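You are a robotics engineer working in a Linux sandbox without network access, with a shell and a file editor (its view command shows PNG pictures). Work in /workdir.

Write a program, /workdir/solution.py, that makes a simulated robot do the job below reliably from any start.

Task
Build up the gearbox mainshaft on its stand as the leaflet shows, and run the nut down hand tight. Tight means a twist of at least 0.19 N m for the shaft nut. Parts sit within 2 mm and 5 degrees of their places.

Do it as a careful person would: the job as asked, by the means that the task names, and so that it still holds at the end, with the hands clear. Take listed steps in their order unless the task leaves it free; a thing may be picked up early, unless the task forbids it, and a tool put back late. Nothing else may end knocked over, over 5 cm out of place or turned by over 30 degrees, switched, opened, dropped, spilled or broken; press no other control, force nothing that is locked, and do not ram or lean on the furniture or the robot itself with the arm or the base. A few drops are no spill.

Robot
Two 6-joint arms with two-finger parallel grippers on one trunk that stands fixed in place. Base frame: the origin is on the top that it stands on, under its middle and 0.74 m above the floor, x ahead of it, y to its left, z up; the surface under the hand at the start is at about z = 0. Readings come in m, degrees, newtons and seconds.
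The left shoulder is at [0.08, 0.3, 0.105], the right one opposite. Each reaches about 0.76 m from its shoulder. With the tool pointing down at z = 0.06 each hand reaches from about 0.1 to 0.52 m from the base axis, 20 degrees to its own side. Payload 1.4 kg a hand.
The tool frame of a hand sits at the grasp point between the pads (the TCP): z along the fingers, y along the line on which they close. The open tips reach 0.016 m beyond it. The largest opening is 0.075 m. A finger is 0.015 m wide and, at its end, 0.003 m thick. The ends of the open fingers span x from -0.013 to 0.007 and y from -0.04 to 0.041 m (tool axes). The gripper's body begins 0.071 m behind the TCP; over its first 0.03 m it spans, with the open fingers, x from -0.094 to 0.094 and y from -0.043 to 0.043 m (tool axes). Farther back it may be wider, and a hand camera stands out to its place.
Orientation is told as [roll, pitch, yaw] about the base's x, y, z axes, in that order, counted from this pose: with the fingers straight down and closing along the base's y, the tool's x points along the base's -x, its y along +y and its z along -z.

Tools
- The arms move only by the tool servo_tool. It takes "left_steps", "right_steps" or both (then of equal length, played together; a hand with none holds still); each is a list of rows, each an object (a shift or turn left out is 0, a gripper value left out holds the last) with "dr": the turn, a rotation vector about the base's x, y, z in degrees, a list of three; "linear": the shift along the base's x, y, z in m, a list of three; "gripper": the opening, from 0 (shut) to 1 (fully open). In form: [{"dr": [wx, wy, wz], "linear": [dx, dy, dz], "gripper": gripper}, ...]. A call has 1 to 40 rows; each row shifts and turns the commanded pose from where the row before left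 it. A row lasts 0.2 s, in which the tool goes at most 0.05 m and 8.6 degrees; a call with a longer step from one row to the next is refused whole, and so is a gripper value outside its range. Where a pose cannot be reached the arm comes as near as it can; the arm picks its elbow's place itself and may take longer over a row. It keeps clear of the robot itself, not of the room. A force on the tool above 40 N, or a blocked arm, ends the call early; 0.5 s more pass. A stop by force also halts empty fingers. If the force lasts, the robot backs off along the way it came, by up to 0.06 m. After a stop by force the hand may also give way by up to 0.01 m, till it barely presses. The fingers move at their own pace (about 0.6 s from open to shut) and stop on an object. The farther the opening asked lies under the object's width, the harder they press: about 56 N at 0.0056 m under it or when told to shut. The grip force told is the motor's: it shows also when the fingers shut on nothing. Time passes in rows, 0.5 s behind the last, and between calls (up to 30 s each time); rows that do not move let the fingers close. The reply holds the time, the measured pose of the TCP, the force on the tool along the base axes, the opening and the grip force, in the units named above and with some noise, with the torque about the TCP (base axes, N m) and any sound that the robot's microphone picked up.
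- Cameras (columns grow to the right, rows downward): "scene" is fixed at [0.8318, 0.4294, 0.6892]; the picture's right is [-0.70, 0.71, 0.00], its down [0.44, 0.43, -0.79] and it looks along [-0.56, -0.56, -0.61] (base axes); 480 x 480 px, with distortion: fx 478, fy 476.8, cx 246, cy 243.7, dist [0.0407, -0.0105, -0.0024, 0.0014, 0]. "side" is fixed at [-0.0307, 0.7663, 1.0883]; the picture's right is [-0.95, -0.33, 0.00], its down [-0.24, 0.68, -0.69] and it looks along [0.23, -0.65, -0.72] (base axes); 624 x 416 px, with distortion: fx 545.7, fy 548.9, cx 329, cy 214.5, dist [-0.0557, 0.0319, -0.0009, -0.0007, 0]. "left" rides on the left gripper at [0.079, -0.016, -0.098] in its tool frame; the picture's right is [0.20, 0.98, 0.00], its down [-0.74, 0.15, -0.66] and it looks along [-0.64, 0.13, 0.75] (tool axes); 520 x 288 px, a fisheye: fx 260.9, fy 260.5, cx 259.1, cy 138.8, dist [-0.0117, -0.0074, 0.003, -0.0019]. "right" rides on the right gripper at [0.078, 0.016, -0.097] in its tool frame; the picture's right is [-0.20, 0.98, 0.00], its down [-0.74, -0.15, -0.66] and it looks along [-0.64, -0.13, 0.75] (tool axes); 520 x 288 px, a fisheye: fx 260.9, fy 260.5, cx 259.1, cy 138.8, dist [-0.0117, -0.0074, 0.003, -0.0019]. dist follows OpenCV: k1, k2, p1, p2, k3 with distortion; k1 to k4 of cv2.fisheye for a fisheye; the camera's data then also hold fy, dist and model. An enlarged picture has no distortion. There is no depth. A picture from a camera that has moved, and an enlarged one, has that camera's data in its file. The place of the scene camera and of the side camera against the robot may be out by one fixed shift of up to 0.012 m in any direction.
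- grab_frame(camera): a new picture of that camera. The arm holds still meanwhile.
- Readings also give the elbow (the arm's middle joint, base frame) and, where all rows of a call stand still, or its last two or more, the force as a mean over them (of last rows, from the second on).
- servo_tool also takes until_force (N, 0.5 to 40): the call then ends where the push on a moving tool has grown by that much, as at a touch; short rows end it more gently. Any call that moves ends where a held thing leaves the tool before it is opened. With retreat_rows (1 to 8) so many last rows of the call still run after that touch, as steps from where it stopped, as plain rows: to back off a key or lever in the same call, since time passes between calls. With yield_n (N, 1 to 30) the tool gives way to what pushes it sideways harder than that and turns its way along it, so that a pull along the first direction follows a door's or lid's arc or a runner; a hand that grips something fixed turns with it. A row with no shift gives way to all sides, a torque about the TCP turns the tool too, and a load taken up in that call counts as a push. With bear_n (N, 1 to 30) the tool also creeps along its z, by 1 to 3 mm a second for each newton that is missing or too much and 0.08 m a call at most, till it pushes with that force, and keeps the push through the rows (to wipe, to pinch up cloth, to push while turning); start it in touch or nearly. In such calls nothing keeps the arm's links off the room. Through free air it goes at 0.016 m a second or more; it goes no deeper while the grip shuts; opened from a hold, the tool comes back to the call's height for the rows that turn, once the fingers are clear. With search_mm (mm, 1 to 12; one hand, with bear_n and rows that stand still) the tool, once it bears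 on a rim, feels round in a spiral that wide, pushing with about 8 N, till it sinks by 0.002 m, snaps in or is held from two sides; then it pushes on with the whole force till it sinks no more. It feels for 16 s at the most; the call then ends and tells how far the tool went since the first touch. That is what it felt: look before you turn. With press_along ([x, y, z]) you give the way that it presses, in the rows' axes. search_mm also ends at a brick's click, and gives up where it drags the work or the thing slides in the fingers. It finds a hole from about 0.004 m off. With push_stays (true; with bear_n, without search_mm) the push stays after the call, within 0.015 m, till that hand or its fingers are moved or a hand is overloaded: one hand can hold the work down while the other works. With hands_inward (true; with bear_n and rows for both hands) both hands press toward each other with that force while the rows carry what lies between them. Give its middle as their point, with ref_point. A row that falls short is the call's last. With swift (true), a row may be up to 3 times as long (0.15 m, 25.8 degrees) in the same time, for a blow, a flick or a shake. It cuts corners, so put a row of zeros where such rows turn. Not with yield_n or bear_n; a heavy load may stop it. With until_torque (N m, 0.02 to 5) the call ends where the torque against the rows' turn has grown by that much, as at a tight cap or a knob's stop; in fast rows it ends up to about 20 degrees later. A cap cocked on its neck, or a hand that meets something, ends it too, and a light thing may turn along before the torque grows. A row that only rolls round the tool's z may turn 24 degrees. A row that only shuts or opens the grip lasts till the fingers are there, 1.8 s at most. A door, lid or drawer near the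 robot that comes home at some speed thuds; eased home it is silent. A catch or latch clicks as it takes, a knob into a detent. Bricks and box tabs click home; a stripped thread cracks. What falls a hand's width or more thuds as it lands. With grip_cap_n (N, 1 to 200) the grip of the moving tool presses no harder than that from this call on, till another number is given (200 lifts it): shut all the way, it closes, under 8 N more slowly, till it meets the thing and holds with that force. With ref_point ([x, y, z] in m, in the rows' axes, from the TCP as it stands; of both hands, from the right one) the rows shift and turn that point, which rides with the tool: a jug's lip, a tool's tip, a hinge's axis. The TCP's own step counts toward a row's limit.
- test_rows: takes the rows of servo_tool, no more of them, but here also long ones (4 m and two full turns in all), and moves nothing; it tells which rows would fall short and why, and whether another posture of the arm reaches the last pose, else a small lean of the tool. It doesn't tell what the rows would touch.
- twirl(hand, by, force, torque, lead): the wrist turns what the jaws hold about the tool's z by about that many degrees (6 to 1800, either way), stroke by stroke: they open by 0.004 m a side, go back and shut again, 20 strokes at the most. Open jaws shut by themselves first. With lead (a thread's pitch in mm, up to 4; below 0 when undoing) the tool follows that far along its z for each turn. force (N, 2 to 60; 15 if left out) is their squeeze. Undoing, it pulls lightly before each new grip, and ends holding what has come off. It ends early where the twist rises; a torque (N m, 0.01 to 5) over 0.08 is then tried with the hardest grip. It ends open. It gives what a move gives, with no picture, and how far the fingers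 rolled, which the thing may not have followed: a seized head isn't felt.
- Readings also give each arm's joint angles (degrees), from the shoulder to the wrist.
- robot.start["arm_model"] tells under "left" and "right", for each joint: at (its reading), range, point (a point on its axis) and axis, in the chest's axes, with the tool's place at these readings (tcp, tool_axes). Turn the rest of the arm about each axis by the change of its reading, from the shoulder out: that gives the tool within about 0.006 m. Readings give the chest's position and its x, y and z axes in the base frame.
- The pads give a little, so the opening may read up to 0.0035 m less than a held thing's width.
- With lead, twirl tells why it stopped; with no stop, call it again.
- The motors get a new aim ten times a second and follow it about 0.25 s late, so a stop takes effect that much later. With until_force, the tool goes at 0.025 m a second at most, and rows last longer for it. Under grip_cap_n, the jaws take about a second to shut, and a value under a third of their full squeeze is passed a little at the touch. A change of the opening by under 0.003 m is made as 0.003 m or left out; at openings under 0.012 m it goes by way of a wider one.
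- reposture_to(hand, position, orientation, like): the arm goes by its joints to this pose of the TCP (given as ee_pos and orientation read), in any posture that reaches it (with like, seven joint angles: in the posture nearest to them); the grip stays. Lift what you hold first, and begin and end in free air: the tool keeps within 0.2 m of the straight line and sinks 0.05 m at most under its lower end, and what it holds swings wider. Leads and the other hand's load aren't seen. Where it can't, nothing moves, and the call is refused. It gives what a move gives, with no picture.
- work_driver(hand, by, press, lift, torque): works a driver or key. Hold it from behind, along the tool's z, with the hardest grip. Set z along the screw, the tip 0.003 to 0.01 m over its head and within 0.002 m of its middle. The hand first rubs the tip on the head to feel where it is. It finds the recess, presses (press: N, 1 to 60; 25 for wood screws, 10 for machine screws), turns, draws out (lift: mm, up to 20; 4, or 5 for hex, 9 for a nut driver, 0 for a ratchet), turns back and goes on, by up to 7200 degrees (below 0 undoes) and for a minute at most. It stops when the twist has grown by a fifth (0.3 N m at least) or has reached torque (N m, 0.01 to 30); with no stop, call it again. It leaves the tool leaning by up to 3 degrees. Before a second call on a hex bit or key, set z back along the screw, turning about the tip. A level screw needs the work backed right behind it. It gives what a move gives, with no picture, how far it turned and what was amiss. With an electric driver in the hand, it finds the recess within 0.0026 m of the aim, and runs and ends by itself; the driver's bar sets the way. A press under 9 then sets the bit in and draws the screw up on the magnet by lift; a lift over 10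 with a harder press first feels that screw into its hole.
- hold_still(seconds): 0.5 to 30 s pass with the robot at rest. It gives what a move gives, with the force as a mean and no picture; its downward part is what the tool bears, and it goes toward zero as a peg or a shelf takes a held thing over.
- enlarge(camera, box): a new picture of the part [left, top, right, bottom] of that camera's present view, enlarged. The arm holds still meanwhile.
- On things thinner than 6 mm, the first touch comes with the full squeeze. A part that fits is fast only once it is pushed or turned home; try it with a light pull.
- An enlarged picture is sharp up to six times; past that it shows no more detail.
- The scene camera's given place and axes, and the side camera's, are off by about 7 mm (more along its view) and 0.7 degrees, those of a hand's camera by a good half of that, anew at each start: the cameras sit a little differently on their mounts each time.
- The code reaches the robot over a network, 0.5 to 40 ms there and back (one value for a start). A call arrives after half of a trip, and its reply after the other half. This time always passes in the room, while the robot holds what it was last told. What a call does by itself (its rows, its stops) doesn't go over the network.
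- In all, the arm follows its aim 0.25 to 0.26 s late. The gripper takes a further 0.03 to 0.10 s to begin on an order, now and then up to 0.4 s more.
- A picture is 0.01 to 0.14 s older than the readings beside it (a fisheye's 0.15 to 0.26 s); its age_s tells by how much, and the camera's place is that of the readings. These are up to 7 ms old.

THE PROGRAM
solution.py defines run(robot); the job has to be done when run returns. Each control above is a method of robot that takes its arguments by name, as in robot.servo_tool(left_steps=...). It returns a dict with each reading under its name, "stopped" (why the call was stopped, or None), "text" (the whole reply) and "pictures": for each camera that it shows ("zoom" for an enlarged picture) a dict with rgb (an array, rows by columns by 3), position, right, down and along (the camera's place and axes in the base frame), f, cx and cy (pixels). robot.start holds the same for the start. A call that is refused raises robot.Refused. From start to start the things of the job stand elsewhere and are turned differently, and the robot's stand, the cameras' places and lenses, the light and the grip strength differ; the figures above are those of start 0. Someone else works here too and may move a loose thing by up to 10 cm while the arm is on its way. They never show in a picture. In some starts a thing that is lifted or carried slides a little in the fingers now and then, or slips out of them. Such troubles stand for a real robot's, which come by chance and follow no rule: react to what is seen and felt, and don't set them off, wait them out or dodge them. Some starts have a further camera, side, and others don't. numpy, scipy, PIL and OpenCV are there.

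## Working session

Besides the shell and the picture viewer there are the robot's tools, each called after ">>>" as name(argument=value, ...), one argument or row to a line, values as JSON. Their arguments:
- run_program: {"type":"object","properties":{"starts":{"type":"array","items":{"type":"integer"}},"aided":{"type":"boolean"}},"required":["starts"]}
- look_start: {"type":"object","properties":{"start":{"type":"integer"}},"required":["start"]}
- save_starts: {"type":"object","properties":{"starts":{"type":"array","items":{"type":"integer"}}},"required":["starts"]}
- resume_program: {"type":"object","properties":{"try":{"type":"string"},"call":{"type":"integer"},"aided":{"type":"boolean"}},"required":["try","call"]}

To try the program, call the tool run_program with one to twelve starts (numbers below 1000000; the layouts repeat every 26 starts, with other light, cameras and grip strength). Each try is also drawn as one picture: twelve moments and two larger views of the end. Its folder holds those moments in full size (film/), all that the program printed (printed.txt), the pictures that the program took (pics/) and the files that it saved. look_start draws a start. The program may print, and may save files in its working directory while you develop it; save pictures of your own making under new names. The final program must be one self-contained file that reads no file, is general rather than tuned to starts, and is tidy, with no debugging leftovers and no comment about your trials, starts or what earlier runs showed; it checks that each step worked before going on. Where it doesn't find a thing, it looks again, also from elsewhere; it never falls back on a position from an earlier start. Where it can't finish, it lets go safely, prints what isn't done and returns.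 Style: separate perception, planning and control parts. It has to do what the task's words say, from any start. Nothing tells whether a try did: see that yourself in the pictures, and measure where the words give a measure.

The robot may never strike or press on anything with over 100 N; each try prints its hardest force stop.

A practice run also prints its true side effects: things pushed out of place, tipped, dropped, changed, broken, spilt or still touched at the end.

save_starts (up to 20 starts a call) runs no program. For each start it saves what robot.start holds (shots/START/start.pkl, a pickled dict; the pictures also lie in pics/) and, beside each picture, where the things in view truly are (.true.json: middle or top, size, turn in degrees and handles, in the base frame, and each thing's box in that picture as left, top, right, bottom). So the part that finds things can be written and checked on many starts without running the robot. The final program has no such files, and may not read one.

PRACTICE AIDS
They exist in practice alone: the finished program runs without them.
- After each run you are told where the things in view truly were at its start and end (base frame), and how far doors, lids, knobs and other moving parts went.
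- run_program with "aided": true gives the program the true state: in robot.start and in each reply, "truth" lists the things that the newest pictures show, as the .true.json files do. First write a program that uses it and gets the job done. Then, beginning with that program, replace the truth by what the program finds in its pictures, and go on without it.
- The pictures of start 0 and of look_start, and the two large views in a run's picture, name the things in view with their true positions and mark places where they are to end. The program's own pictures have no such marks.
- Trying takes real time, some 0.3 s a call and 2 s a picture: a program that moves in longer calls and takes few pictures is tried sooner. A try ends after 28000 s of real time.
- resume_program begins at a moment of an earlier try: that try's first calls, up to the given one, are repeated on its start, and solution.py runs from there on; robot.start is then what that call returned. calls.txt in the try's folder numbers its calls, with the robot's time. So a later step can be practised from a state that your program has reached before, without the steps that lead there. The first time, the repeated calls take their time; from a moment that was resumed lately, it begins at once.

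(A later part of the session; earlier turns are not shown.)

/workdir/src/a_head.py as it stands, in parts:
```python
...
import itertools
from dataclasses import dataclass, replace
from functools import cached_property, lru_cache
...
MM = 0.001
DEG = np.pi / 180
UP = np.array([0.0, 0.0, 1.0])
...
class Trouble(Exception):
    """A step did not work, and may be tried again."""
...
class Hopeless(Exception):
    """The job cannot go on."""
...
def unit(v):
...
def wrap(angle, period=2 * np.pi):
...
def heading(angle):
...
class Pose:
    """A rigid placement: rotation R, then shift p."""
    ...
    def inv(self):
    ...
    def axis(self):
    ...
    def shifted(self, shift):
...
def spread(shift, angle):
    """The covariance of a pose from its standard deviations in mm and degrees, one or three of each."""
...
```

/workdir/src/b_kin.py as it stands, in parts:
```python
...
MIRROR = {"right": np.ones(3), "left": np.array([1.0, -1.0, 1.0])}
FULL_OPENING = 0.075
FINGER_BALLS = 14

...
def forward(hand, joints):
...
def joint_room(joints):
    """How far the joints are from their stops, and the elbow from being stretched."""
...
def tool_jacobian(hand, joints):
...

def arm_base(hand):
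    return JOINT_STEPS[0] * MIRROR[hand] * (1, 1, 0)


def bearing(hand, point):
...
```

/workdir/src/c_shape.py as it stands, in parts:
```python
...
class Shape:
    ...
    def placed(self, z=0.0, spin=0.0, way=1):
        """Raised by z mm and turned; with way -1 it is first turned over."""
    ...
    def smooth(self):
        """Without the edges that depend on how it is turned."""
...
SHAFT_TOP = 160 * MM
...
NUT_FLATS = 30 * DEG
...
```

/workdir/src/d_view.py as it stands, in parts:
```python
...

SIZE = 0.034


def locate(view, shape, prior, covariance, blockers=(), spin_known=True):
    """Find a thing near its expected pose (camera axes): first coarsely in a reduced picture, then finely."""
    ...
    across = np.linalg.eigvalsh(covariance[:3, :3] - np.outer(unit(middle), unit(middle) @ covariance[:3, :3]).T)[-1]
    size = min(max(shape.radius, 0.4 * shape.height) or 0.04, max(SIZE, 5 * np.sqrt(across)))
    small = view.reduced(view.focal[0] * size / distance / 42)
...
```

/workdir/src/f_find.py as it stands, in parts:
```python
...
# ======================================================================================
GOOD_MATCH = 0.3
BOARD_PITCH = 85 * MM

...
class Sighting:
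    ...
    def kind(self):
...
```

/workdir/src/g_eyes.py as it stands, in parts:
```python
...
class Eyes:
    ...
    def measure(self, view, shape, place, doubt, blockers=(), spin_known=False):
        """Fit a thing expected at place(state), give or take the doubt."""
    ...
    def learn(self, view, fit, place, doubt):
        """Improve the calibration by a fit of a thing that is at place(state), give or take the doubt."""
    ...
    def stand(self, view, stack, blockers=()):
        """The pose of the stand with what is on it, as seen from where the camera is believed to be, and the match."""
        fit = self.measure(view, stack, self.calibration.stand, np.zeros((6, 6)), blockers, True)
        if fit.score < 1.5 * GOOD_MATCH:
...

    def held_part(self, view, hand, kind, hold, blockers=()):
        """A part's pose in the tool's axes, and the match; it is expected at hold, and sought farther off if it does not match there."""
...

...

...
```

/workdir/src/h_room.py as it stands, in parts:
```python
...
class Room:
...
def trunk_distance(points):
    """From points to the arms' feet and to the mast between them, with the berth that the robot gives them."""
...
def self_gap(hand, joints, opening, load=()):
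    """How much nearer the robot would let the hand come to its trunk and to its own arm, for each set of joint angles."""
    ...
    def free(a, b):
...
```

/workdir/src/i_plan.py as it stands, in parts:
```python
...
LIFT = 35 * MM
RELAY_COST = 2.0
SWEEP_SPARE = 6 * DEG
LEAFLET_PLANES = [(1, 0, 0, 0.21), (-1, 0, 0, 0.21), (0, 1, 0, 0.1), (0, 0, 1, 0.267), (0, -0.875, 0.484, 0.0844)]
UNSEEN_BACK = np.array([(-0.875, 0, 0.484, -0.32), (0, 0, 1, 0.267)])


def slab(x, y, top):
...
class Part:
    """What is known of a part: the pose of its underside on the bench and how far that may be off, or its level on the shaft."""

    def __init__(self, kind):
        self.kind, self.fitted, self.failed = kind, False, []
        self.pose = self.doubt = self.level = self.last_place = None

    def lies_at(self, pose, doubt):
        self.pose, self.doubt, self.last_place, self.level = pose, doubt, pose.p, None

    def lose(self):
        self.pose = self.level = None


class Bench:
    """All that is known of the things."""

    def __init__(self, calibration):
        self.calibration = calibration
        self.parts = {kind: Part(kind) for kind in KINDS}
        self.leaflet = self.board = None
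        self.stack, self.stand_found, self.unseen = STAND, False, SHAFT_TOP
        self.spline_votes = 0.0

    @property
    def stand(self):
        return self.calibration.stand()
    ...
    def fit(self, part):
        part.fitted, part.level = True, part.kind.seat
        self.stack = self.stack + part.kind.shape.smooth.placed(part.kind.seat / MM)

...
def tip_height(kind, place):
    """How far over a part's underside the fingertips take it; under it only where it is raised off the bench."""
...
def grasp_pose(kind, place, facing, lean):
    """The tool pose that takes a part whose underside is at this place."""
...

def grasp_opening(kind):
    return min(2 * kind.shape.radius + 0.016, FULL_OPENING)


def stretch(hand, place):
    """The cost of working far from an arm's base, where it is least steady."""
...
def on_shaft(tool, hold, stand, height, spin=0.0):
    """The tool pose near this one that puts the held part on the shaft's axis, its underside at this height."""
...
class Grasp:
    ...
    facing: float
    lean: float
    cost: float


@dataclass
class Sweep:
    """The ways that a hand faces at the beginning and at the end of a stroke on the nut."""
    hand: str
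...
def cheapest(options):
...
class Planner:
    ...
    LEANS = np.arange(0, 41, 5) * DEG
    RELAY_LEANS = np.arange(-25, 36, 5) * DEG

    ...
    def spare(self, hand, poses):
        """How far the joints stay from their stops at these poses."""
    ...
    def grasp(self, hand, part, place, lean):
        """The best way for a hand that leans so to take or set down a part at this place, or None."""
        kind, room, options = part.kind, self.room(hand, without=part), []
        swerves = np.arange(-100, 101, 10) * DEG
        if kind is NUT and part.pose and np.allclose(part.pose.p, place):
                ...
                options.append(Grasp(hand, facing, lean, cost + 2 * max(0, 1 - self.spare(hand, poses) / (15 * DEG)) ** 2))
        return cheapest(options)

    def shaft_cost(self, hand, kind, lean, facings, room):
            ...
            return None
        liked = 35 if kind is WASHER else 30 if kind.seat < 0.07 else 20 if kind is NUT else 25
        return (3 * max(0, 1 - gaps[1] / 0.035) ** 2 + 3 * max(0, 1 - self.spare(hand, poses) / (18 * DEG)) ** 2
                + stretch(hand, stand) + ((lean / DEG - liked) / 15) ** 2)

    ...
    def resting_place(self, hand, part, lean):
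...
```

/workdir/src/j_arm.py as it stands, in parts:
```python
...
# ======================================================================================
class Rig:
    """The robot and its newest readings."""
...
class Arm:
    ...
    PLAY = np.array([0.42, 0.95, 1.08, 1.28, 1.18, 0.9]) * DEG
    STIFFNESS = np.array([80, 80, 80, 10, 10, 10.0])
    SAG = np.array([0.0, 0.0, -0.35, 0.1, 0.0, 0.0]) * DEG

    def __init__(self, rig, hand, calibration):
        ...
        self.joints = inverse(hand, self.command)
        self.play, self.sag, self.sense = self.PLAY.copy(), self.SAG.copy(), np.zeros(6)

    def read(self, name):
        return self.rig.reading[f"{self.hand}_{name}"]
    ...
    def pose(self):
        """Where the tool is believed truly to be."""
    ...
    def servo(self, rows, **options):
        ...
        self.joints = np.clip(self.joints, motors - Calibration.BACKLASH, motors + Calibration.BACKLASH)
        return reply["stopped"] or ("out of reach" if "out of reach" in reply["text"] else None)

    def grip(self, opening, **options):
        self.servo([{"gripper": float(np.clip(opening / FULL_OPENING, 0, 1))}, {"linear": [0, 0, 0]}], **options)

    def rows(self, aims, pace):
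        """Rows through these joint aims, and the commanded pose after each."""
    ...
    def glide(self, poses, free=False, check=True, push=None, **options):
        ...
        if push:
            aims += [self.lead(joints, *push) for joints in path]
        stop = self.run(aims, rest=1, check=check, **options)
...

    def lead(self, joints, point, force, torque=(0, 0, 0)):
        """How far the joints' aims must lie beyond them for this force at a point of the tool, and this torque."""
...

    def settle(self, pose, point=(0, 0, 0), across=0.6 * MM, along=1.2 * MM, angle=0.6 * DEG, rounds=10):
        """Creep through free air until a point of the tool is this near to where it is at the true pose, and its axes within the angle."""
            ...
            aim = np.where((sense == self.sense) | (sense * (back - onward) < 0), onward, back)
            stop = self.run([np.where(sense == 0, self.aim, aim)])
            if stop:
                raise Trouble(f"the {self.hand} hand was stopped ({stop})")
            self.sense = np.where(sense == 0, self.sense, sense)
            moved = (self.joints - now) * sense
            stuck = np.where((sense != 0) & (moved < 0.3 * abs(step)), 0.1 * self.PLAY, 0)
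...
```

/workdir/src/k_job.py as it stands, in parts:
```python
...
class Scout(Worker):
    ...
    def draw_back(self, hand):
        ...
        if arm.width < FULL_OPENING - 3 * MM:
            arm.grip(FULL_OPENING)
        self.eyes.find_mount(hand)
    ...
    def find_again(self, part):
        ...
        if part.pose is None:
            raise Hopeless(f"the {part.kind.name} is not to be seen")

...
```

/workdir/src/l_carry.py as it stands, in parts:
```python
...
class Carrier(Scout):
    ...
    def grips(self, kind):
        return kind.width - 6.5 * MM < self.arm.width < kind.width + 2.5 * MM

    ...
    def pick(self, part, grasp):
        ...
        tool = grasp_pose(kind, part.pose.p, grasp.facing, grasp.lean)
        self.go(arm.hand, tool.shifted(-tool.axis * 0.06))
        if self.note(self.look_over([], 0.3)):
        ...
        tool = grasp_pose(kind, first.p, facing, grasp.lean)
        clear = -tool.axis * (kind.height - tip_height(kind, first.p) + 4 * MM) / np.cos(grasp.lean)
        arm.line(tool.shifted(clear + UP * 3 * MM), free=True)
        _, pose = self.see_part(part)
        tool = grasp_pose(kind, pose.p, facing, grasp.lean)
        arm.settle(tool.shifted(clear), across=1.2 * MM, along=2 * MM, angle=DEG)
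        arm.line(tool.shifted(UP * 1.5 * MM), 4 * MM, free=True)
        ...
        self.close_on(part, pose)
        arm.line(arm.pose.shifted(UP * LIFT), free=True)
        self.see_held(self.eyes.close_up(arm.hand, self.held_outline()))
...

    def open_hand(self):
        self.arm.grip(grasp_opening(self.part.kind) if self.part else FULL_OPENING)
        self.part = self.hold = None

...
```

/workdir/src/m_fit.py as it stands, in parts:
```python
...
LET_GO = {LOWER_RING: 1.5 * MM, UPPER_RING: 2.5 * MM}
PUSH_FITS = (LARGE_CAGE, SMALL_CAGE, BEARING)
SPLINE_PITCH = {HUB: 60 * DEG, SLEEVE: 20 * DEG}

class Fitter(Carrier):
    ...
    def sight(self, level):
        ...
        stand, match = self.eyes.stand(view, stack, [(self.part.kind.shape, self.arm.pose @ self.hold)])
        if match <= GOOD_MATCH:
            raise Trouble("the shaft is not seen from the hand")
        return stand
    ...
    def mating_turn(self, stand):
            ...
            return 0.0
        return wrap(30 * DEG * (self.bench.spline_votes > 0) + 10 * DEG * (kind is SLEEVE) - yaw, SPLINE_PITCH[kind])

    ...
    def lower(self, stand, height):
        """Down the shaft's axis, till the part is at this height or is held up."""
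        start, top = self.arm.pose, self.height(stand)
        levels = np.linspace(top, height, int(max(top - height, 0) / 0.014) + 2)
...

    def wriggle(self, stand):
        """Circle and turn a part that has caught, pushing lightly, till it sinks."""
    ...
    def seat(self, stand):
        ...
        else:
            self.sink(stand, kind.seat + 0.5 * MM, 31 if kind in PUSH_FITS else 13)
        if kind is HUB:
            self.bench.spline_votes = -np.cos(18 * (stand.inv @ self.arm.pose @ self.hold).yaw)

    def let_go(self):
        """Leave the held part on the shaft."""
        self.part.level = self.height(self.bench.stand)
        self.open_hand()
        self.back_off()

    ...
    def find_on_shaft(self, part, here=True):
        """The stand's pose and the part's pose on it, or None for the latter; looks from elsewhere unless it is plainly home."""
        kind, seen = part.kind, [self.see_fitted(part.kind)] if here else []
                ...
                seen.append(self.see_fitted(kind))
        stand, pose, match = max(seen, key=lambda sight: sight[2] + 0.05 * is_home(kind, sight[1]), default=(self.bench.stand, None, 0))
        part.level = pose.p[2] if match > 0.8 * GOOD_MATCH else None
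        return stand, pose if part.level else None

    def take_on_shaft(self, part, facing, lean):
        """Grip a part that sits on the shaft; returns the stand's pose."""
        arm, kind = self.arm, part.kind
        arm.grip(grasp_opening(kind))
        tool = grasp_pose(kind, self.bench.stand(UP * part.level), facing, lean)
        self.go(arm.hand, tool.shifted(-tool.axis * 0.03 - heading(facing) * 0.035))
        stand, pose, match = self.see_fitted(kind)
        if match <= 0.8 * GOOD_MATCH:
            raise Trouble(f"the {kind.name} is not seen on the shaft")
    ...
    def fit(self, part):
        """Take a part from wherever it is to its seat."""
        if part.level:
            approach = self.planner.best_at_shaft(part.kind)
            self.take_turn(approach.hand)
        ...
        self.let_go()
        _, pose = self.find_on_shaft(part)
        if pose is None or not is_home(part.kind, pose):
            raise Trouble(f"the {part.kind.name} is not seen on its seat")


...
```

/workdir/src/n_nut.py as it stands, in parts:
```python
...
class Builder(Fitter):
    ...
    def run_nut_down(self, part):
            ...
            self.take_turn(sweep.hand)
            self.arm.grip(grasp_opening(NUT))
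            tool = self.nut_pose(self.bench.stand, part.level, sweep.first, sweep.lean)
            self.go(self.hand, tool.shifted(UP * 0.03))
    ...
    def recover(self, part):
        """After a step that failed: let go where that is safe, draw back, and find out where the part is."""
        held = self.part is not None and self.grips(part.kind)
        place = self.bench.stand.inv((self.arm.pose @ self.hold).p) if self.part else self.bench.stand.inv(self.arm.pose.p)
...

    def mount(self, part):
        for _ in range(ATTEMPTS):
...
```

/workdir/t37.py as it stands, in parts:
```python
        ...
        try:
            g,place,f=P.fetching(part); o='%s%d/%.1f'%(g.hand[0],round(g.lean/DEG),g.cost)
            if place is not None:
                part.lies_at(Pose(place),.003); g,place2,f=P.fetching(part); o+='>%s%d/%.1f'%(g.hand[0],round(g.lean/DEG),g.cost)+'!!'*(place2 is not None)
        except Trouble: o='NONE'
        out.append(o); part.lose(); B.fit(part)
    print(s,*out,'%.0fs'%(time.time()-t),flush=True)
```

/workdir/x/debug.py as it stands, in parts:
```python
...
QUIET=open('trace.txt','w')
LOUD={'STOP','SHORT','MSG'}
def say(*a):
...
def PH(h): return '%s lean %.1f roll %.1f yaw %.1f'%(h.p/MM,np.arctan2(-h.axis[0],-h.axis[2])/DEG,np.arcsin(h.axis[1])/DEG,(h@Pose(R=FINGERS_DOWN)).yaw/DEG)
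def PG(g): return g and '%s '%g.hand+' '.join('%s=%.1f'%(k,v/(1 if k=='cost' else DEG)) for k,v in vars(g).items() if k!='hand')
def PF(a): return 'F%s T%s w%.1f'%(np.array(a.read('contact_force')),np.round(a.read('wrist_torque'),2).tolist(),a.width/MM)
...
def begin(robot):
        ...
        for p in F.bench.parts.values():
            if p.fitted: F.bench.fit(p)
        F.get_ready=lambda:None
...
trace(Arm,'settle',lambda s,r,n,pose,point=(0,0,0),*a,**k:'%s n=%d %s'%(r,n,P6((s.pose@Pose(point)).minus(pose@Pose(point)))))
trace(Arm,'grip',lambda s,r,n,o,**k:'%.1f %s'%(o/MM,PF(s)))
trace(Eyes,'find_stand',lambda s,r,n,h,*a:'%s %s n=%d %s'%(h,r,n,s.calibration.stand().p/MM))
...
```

```bash
cd /workdir && cat > ed.py <<'EOF'
def ed(f,*pairs):
    f='/workdir/'+f; s=open(f).read()
    for a,b in zip(pairs[::2],pairs[1::2]):
        if isinstance(a,tuple):
            i=s.index(a[0]); j=s.index(a[1],i) if a[1] else len(s); s=s[:i]+b+s[j:]
        else:
            assert s.count(a)==1,(s.count(a),a); s=s.replace(a,b)
    open(f,'w').write(s)
EOF
python3 - <<'EOF'
from ed import ed
ed('src/d_view.py',"SIZE = 0.034\n\n\n","","max(SIZE, 5 * np.sqrt(across))","max(0.034, 5 * np.sqrt(across))")
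ed('src/f_find.py',"GOOD_MATCH = 0.3\n","GOOD_MATCH, FAIR_MATCH = 0.3, 0.23\n")
ed('src/g_eyes.py',("        fit = self.measure(view, stack, self.calibration.stand, np.zeros((6, 6)), blockers, True)","    def held_part"),
'''        fit = self.measure(view, stack, self.calibration.stand, spread(1.2, 0.2), blockers, True)
        if fit.score < 1.5 * GOOD_MATCH:
            wider = self.measure(view, stack, self.calibration.stand, spread(4, 0.7), blockers, True)
            fit = wider if wider.score > max(fit.score + 0.03, GOOD_MATCH) else fit
        if fit.score > GOOD_MATCH:
            self.learn(view, fit, self.calibration.stand, np.zeros((6, 6)))
        return view.camera() @ fit.pose if fit.score > FAIR_MATCH else self.calibration.stand(), fit.score

''')
ed('src/b_kin.py',"FULL_OPENING = 0.075\n","JOINT_STIFFNESS = np.array([80, 80, 80, 10, 10, 10.0])\nFULL_OPENING = 0.075\n",
"def arm_base(hand):",'''def joint_lead(hand, joints, point, force):
    """How far the soft joints' aims must lie beyond them for this force at a point of the tool."""
    return tool_jacobian(hand, joints).T @ np.r_[force, np.cross(forward(hand, joints).R @ point, force)] / JOINT_STIFFNESS


def arm_base(hand):''')
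ed('src/j_arm.py',"    STIFFNESS = np.array([80, 80, 80, 10, 10, 10.0])\n","",
"        self.play, self.sag, self.sense = self.PLAY.copy(), self.SAG.copy(), np.zeros(6)\n",
"        self.play, self.sag, self.sense = self.PLAY.copy(), self.SAG.copy(), np.zeros(6)\n        self.opening = FULL_OPENING\n",
("    def grip(self, opening, **options):","    def rows("),
'''    def grip(self, opening):
        self.servo([{"gripper": float(np.clip(opening / FULL_OPENING, 0, 1))}, {"linear": [0, 0, 0]}])

    def open(self, opening=None):
        """Open the fingers so far, or as far as the last time; any push is taken off first."""
        self.relax()
        self.opening = opening or self.opening
        self.grip(self.opening)

    def relax(self):
        """Take the joints' aims back till they ask for no more than friction takes."""
        for _ in range(4):
            lead = self.aim - self.joints - self.sag
            if (abs(lead) < 1.6 * self.play).all():
                break
            self.run([self.joints + self.sag + np.clip(lead, -0.3 * self.play, 0.3 * self.play)], 0.5, rest=1)

''',
"aims += [self.lead(joints, *push) for joints in path]","aims += [joint_lead(self.hand, joints, *push) for joints in path]",
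("    def lead(self, joints","    def settle("),
'''    def bear(self, pose, point, force, way=(0, 0, 0)):
        """Push from a true pose at which the tool is held up, as hard as the robot's own body allows; way is the shift that
        the tool would make if it were free."""
        joints = self.calibration.joints(self.hand, pose)
        if joint_room(joints) < -2 * DEG:
            raise Trouble(f"the {self.hand} arm cannot reach so far")
        step = np.linalg.solve(tool_jacobian(self.hand, joints), np.r_[way, 0, 0, 0])
        drive = np.tanh(step / (0.25 * np.abs(step).max() + 1e-9))
        aims = joints + self.sag + step + self.play * drive + np.linspace(1, 0, 21)[:, None] * joint_lead(self.hand, joints, point, force)
        return self.run([aims[(self_gap(self.hand, aims, self.width) > 2 * MM).argmax()]], 0.5, rest=2, check=True)

    def withdraw(self, length=0.035):
        """Draw the hand back from where it is stuck or low, by the first way that the robot allows."""
        tool = self.pose
        outward = heading(bearing(self.hand, tool.p))
        for way in (-tool.axis, UP, unit(UP + outward), unit(UP + np.cross(UP, outward)), unit(UP - np.cross(UP, outward))):
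            joints = self.calibration.joints(self.hand, tool.shifted(way * length))
            with suppress(Trouble):
                if joint_room(joints) > 0:
                    return self.travel([joints])

''',
'''            stop = self.run([np.where(sense == 0, self.aim, aim)])
            if stop:
''','''            stop = self.run([np.where(sense == 0, self.aim, aim)])
            if stop == OUT_OF_REACH:
                return False
            if stop:
''',
'''("out of reach" if "out of reach" in reply["text"] else None)''','''(OUT_OF_REACH if OUT_OF_REACH in reply["text"] else None)''',
"class Rig:","OUT_OF_REACH = \"out of reach\"\n\n\nclass Rig:")
ed('src/a_head.py',"from dataclasses import","from contextlib import suppress\nfrom dataclasses import")
ed('src/i_plan.py',
"SWEEP_SPARE = 6 * DEG\n","SWEEP_SPARE = 6 * DEG\nSTANDOFF = 25 * MM\nPUSHES = {LARGE_CAGE: 31, SMALL_CAGE: 31, BEARING: 31}\nLIGHT_PUSH = 13\n",
('    """What is known of a part: the pose','class Bench:'),
'''    """What is known of a part: the pose of its underside on the bench and how far that may be off, or its level on the
    shaft and the pose at which it was last seen there."""

    def __init__(self, kind):
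        self.kind, self.fitted, self.failed = kind, False, []
        self.pose = self.doubt = self.level = self.seen = self.last_place = None

    def lies_at(self, pose, doubt):
        self.lose()
        self.pose, self.doubt, self.last_place = pose, doubt, pose.p

    def lose(self):
        self.pose = self.level = self.seen = None

    @property
    def home(self):
        return self.seen is not None and is_home(self.kind, self.seen)


def is_home(kind, pose):
    """Whether a part at this pose on the stand sits in its place."""
    return abs(pose.p[2] - kind.seat) < 1.4 * MM and pose.axis[2] > np.cos(3.5 * DEG)


''',
"part.kind.shape.smooth.placed(part.kind.seat / MM)","part.kind.shape.placed(part.kind.seat / MM, part.seen.yaw)",
'''def grasp_opening(kind):
    return min(2 * kind.shape.radius + 0.016, FULL_OPENING)
''','''def grasp_opening(kind, spare=0.016):
    return min(2 * kind.shape.radius + spare, FULL_OPENING)


def drawn_back(kind, tool, more=0.0):
    """The tool pose back along the fingers from a grasp at which they are clear of the part by a little, and so much more."""
    return tool.shifted(-tool.axis * ((kind.height - kind.tips + 4 * MM) / -tool.axis[2] + more))


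def lifted(tool):
    """Where a hand first takes a part: straight up, or back along the fingers if they lean toward the arm."""
    return tool.shifted(LIFT * (-tool.axis if tool.R[2, 0] > 0.1 else UP))
''',
'''    lean: float
    cost: float


@dataclass
class Sweep''','''    lean: float
    cost: float
    opening: float = FULL_OPENING


@dataclass
class Sweep''',
"np.arange(-25, 36, 5) * DEG","np.arange(-35, 36, 5) * DEG",
("        swerves = np.arange(-100, 101, 10) * DEG","        return cheapest(options)"),
'''        cramped = trunk_distance(place) < 0.1
        swerves = np.arange(-100, 101, 5 if cramped else 10) * DEG
        if kind is NUT and part.pose and np.allclose(part.pose.p, place):
            swerves = wrap(part.pose.yaw + NUT_FLATS - bearing(hand, place), 60 * DEG) + np.arange(-120, 121, 60) * DEG
        for swerve, narrow in itertools.product(sorted(swerves, key=abs), (False, True)):
            facing, opening = bearing(hand, place) + swerve, grasp_opening(kind, 0.009 if narrow else 0.016)
            askew = abs(wrap(facing - self.bench.board.yaw, np.pi)) if place[2] > 0.012 and self.bench.board else 0
            cost = 0.3 * swerve ** 2 + 1.5 * askew ** 2 + stretch(hand, place) + narrow
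            cost += sum(np.exp(-(wrap(facing - failed.facing) ** 2 + 4 * (lean - failed.lean) ** 2) / 0.1) for failed in part.failed if failed.hand == hand)
            if askew > 50 * DEG or any(option.cost < cost for option in options):
                continue
            tool = grasp_pose(kind, place, facing, lean)
            poses = [tool, drawn_back(kind, tool), drawn_back(kind, tool, STANDOFF), lifted(tool)]
            gaps = self.gaps(hand, poses, room, opening)
            if gaps and gaps[0] > -2 * MM and gaps[1] > 4 * MM and gaps[2] > MM:
                cost += 2 * max(0, 1 - gaps[0] / 0.008) ** 2 + 3 * max(0, 1 - gaps[1] / 0.025) ** 2 + 12 * max(0, 1 - gaps[2] / 0.018) ** 2
                options.append(Grasp(hand, facing, lean, cost + 2 * max(0, 1 - self.spare(hand, poses) / (15 * DEG)) ** 2, opening))
''',
'''        liked = 35 if kind is WASHER''','''        joints = self.bench.calibration.joints(hand, poses[0])
        pushing = joints + joint_lead(hand, joints, poses[0].inv(stand), -UP * (PUSHES.get(kind, LIGHT_PUSH) + 4))
        liked = 35 if kind is WASHER''',
'''                + stretch(hand, stand) + (''','''                + 3 * max(0, 1 - self_gap(hand, pushing, kind.width) / 0.012) ** 2 + stretch(hand, stand) + (''')
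ed('src/k_job.py',"            arm.grip(FULL_OPENING)","            arm.open(FULL_OPENING)",
'''            raise Hopeless(f"the {part.kind.name} is not to be seen")''','''            raise Trouble(f"the {part.kind.name} is not to be seen")''')
ed('src/l_carry.py',"if match <= 0.8 * GOOD_MATCH:","if match <= FAIR_MATCH:",
"kind.width - 6.5 * MM < self.arm.width","0.8 * kind.width < self.arm.width",
"        arm.grip(grasp_opening(kind))\n","        arm.open(grasp.opening)\n",
"tool.shifted(-tool.axis * 0.06))","drawn_back(kind, tool, STANDOFF))",
'''        clear = -tool.axis * (kind.height - tip_height(kind, first.p) + 4 * MM) / np.cos(grasp.lean)
        arm.line(tool.shifted(clear + UP * 3 * MM), free=True)
''','''        arm.line(drawn_back(kind, tool, 3 * MM), free=True)
''',
"arm.settle(tool.shifted(clear), across","arm.settle(drawn_back(kind, tool), across",
"arm.line(arm.pose.shifted(UP * LIFT), free=True)","arm.line(lifted(arm.pose), free=True)",
'''    def open_hand(self):
        self.arm.grip(grasp_opening(self.part.kind) if self.part else FULL_OPENING)
''','''    def open_hand(self, opening=None):
        self.arm.open(opening)
''')
ed('src/m_fit.py',"PUSH_FITS = (LARGE_CAGE, SMALL_CAGE, BEARING)\n","",
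'''        if match <= GOOD_MATCH:
            raise Trouble("the shaft is not seen from the hand")''','''        if match <= FAIR_MATCH and level >= SHAFT_TOP:
            raise Trouble("the shaft is not seen from the hand")''',
'''        return wrap(30 * DEG * (self.bench.spline_votes > 0) + 10 * DEG * (kind is SLEEVE) - yaw, SPLINE_PITCH[kind])''',
'''        wanted = self.bench.parts[HUB].seen.yaw + 10 * DEG if kind is SLEEVE else 30 * DEG * (self.bench.spline_votes > 0)
        return wrap(wanted - yaw, SPLINE_PITCH[kind])''',
("        start, top = self.arm.pose, self.height(stand)","    def wriggle"),
'''        top = self.height(stand)
        foot, overshoot = self.arm.pose.shifted(-stand.axis * top), 0.0
        levels = np.linspace(top, height, int(max(top - height, 0) / 0.014) + 2)
        for upper, under in zip(levels, levels[1:]):
            stop = self.arm.line(foot.shifted(stand.axis * (under + overshoot)), 2.5 * MM, foot.shifted(stand.axis * (upper + overshoot)))
            if stop or self.height(stand) > under + 4 * MM:
                break
            overshoot = max(overshoot + under - self.height(stand), 0)

    def press(self, stand, force):
        """Push the held part down with a force that grows to this one, till it sinks no more."""
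        tool, level, push = on_shaft(self.arm.pose, self.hold, stand, 0), self.height(stand), min(8.0, force)
        with suppress(Trouble):
            for _ in range(25):
                stop = self.arm.bear(tool.shifted(stand.axis * level), self.hold.p, -stand.axis * push, -stand.axis * 3 * MM)
                sunk, level = level - self.height(stand), self.height(stand)
                if stop or (push == force and sunk < MM):
                    break
                push = min(push + 5 * (sunk < 3 * MM), force)
        for _ in range(1 + (force > LIGHT_PUSH)):
            self.arm.bear(tool.shifted(stand.axis * self.height(stand)), self.hold.p, np.zeros(3))

''',
'''31 if kind in PUSH_FITS else 13)
        if kind is HUB:
            self.bench.spline_votes = -np.cos(18 * (stand.inv @ self.arm.pose @ self.hold).yaw)
''','''PUSHES.get(kind, LIGHT_PUSH))
''',
'''        self.part.level = self.height(self.bench.stand)
        self.open_hand()
''','''        self.arm.relax()
        self.part.level = self.height(self.bench.stand)
        self.open_hand(grasp_opening(self.part.kind))
''',
'''        """The stand's pose and the part's pose on it, or None for the latter; looks from elsewhere unless it is plainly home."""''',
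'''        """See where a part sits on the shaft, from where the hand is and, unless it is plainly home, from elsewhere."""''',
("        stand, pose, match = max(seen, key","    def take_on_shaft"),
'''        _, pose, match = max(seen, key=lambda sight: sight[2] + 0.05 * is_home(kind, sight[1]), default=(None, None, 0))
        if match > FAIR_MATCH:
            part.seen, part.level = pose, pose.p[2]
        elif part.level and part.level > SHAFT_TOP - 0.012:
            part.lose()

''',
"        arm.grip(grasp_opening(kind))\n","        arm.open(grasp_opening(kind))\n",
"if match <= 0.8 * GOOD_MATCH:","if match <= FAIR_MATCH:",
("        _, pose = self.find_on_shaft(part)",None),
'''        self.find_on_shaft(part)
        if not part.home:
            raise Trouble(f"the {part.kind.name} is not seen on its seat")
''',
'''        if part.level:
            approach = self.planner.best_at_shaft''','''        if part.home:
            return
        if part.level:
            approach = self.planner.best_at_shaft''')
ed('src/n_nut.py',"            self.arm.grip(grasp_opening(NUT))\n","            self.arm.open(grasp_opening(NUT))\n",
'''                self.open_hand()
                arm.glide(''','''                self.open_hand(grasp_opening(NUT))
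                arm.glide(''',
'''            part.level = pose.p[2]
            levels.append(part.level)
            if twist >= TIGHT and is_home(NUT, pose):''','''            part.seen, part.level = pose, pose.p[2]
            levels.append(part.level)
            if twist >= TIGHT and part.home:''',
("        held = self.part is not None and","    def mount"),
'''        self.arm.relax()
        held = self.part is not None and self.grips(part.kind)
        place = self.bench.stand.inv((self.arm.pose @ self.hold).p if self.part else self.arm.pose.p)
        at_shaft = np.hypot(*place[:2]) < 0.03
        if held and at_shaft and place[2] < SHAFT_TOP - 3 * MM:
            self.let_go()
        elif held:
            self.arm.withdraw(0.02)
            return self.put_down(*self.planner.resting_place(self.hand, part, self.lean))
        else:
            if self.part:
                part.last_place = self.arm.pose.p * (1, 1, 0)
            self.open_hand()
            if at_shaft:
                self.back_off()
            elif self.arm.pose.p[2] < 0.07:
                self.arm.withdraw()
        if part.pose is None:
            self.find_on_shaft(part, at_shaft)

''')
EOF
sed -i 's/if part.fitted: F.bench.fit(p)/XX/' x/debug.py; python3 - <<'EOF'
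from ed import ed
ed('x/debug.py',"            if p.fitted: F.bench.fit(p)","            if p.fitted: p.seen=getattr(p,'seen',None) or Pose(UP*p.kind.seat); F.bench.fit(p)",
"k+1; view.txt" if False else "LOUD={'STOP','SHORT','MSG'}","LOUD={'STOP','MSG'}",
"(1 if k=='cost' else DEG)","(1 if k=='cost' else MM if k=='opening' else DEG)",
"trace(Arm,'grip'","trace(Arm,'relax',lambda s,r,n:n and 'n=%d %s'%(n,PF(s)))\ntrace(Arm,'withdraw',lambda s,r,n,*a:'n=%d'%n)\ntrace(Arm,'grip'")
ed('t37.py',"part.lose(); B.fit(part)","part.lose(); part.seen=Pose(); B.fit(part)",
"o='%s%d/%.1f'%(g.hand[0],round(g.lean/DEG),g.cost)\n            if","o='%s%d/%.1f'%(g.hand[0],round(g.lean/DEG),g.cost)+'n'*int(g.opening<grasp_opening(k))\n            if")
EOF
python3 build.py x/debug.py; (python3 t37.py 0 2 4 6 8 10 12 14 16 18 20 22 24 > /tmp/a.txt & python3 t37.py 1 3 5 7 9 11 13 15 17 19 21 23 25 > /tmp/b.txt; wait); cat /tmp/a.txt /tmp/b.txt | sort -n
```

```text
2518 lines
0 r35/0.8 r30/0.0 l40/2.8 r25/0.2 r15/2.1 r25/0.8 r25/0.1 r25/0.3 r25/0.0 r25/0.0 r-10/3.1>r25/0.0 r25/1.9 6s
1 l35/0.7 r30/0.4 l30/0.2 l25/0.8 r30/0.4 l25/0.7 l25/0.4 r25/0.3 r25/0.3 r25/0.7 l25/1.5 l25/1.9 4s
2 r35/0.3 r30/0.0 r30/0.4 r25/0.1 r25/0.1 r40/3.0 r25/0.3 r25/0.0 r25/0.0 r-25/9.6n>r25/0.0 r25/0.0 r25/2.7 6s
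3 r35/1.3 r30/0.3 l30/1.0 r25/0.9 r25/1.0 l30/1.5 r25/0.6 r25/0.5 r25/0.1 r25/0.0 r25/0.0 l30/3.1 4s
4 l35/1.5 r30/0.0 r30/0.4 r25/0.9 r25/0.1 l30/1.1 r25/0.1 r25/0.0 r25/0.0 r25/0.0 r25/0.2 r25/2.4 3s
5 r35/0.3 r30/0.1 r30/0.3 r25/0.1 r25/0.4 r25/0.3 r25/0.3 r-10/3.3>r25/0.0 r25/0.2 r25/0.0 r25/0.2 r25/3.0 5s
6 l35/1.4 r30/0.0 r30/0.1 r25/1.2 r25/0.0 l30/1.3 r25/0.4 r25/0.7 r25/0.0 r25/0.0 r25/0.1 l30/3.8 4s
7 r35/0.9 r30/0.0 r30/0.8 r25/0.3 r25/0.3 l30/1.0 r25/0.0 r25/0.0 r25/0.0 r-10/3.6>r25/0.0 r25/0.1 r25/3.1 8s
8 l35/1.1 r-30/11.9n>r30/0.0 l30/1.0 l30/1.2 r25/0.0 r25/1.0 l30/1.0 r20/0.3 r25/0.0 r25/0.1 r25/0.4 l5/4.0>r25/1.7 8s
9 r35/1.3 r30/0.1 r30/0.0 r25/0.7 r25/0.0 l30/1.0 r25/0.0 r20/0.9 r25/0.0 l30/2.2 r-5/4.2>r25/0.0 l-15/5.7>r25/1.8 9s
10 r35/1.4 r30/0.0 l30/0.6 r25/0.7 l30/0.8 r25/1.0 r25/0.0 r25/0.0 r25/0.0 r25/0.1 r25/0.0 l30/2.9 4s
11 l35/1.3 r30/0.1 l30/0.8 l30/1.2 r15/3.2 r25/0.1 r25/0.6 r25/0.0 r25/0.0 r25/0.5 r25/0.0 r25/1.7 4s
12 r35/0.5 r30/0.1 r30/0.7 r25/0.1 r25/0.1 r25/1.4 r25/0.0 r25/0.0 r25/0.0 r25/0.0 r15/1.7 r30/3.6 3s
13 r35/0.5 r30/0.0 r30/0.2 r25/0.2 r25/0.1 r35/2.2 r25/0.1 r-10/3.5>r25/0.0 r25/0.0 r25/0.0 r25/0.0 r25/2.3 5s
14 l35/1.0 r30/0.0 r30/0.0 l30/1.1 r25/0.0 l30/1.6 l30/0.9 r25/0.6 r25/0.0 l35/3.7 r25/0.1 r25/2.3 7s
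15 l35/1.0 l30/0.0 l40/2.4 l25/0.3 l25/0.5 l25/1.2 l25/0.0 l25/0.1 l25/0.0 l35/1.4 l25/0.5 l25/3.1 3s
16 r35/1.5 r30/0.0 r30/0.9 r25/0.7 l35/2.7 l30/1.0 r25/0.0 r25/0.0 r25/0.0 r25/0.0 r20/0.4 l35/3.8 5s
17 r35/1.3 NONE r30/0.4 r25/0.6 NONE r25/0.1 r25/0.1 r0/2.8>r25/0.0 r25/0.0 r25/0.0 r25/0.1 r25/2.4 7s
18 r35/0.4 r30/0.5 r30/0.2 r25/0.2 r25/0.2 r30/1.6 r25/0.1 r25/0.0 r25/0.0 r25/0.0 r10/2.7 l20/3.7>r25/1.7 4s
19 l35/0.4 l30/0.1 l30/0.0 l25/0.6 l25/0.0 l25/0.0 l25/0.4 l25/0.0 r30/0.9 r-15/5.9>l25/0.0 r30/2.0 l25/2.2 8s
20 l35/1.3 r30/0.0 l30/2.0 l30/1.1 r25/0.5 r25/0.0 l30/1.0 r-25/5.5>r25/0.0 r25/0.0 r25/0.0 r25/0.4 l35/3.7 8s
21 l35/1.3 r30/0.0 r30/0.5 r25/1.0 r25/0.0 l30/1.3 r25/0.3 r25/0.0 r25/0.0 r25/0.0 r5/2.4>r25/0.0 r25/1.7 6s
22 l35/1.2 r30/0.0 r30/0.0 r25/0.7 r-5/2.8>r25/0.0 r25/0.6 r25/0.1 r25/0.0 r25/0.1 r25/0.5 r25/0.0 r25/2.5 7s
23 l35/0.8 r30/0.2 l30/0.2 l25/0.7 r25/0.6 l25/0.3 l25/0.4 l25/0.2 r25/0.2 r25/0.2 r25/0.2 l25/1.9 4s
24 r35/1.2 r25/0.2 r30/0.0 r25/0.6 r25/0.7 l35/1.6 r25/0.1 r25/0.0 r15/2.0 r15/1.1 r25/0.0 r25/3.5 5s
25 r35/1.1 r25/0.2 r25/0.5 r25/0.4 r25/0.4 r30/1.7 r25/0.0 r5/2.4>r25/0.0 r20/0.3 r25/0.0 r25/0.0 r25/2.4 6s
```

```bash
cd /workdir && python3 - <<'EOF'
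from ed import ed
ed('src/m_fit.py',"        if match > FAIR_MATCH:\n            part.seen","        if match > (FAIR_MATCH if part.level else GOOD_MATCH):\n            part.seen")
ed('src/n_nut.py',"        if part.pose is None:\n            self.find_on_shaft(part, at_shaft)",
"""        lost_there = part.pose is None and part.last_place is not None and np.hypot(*self.bench.stand.inv(part.last_place)[:2]) < 0.04
        if part.level or lost_there:
            self.find_on_shaft(part, at_shaft)""")
EOF
python3 build.py x/debug.py
```

```text
2519 lines
```

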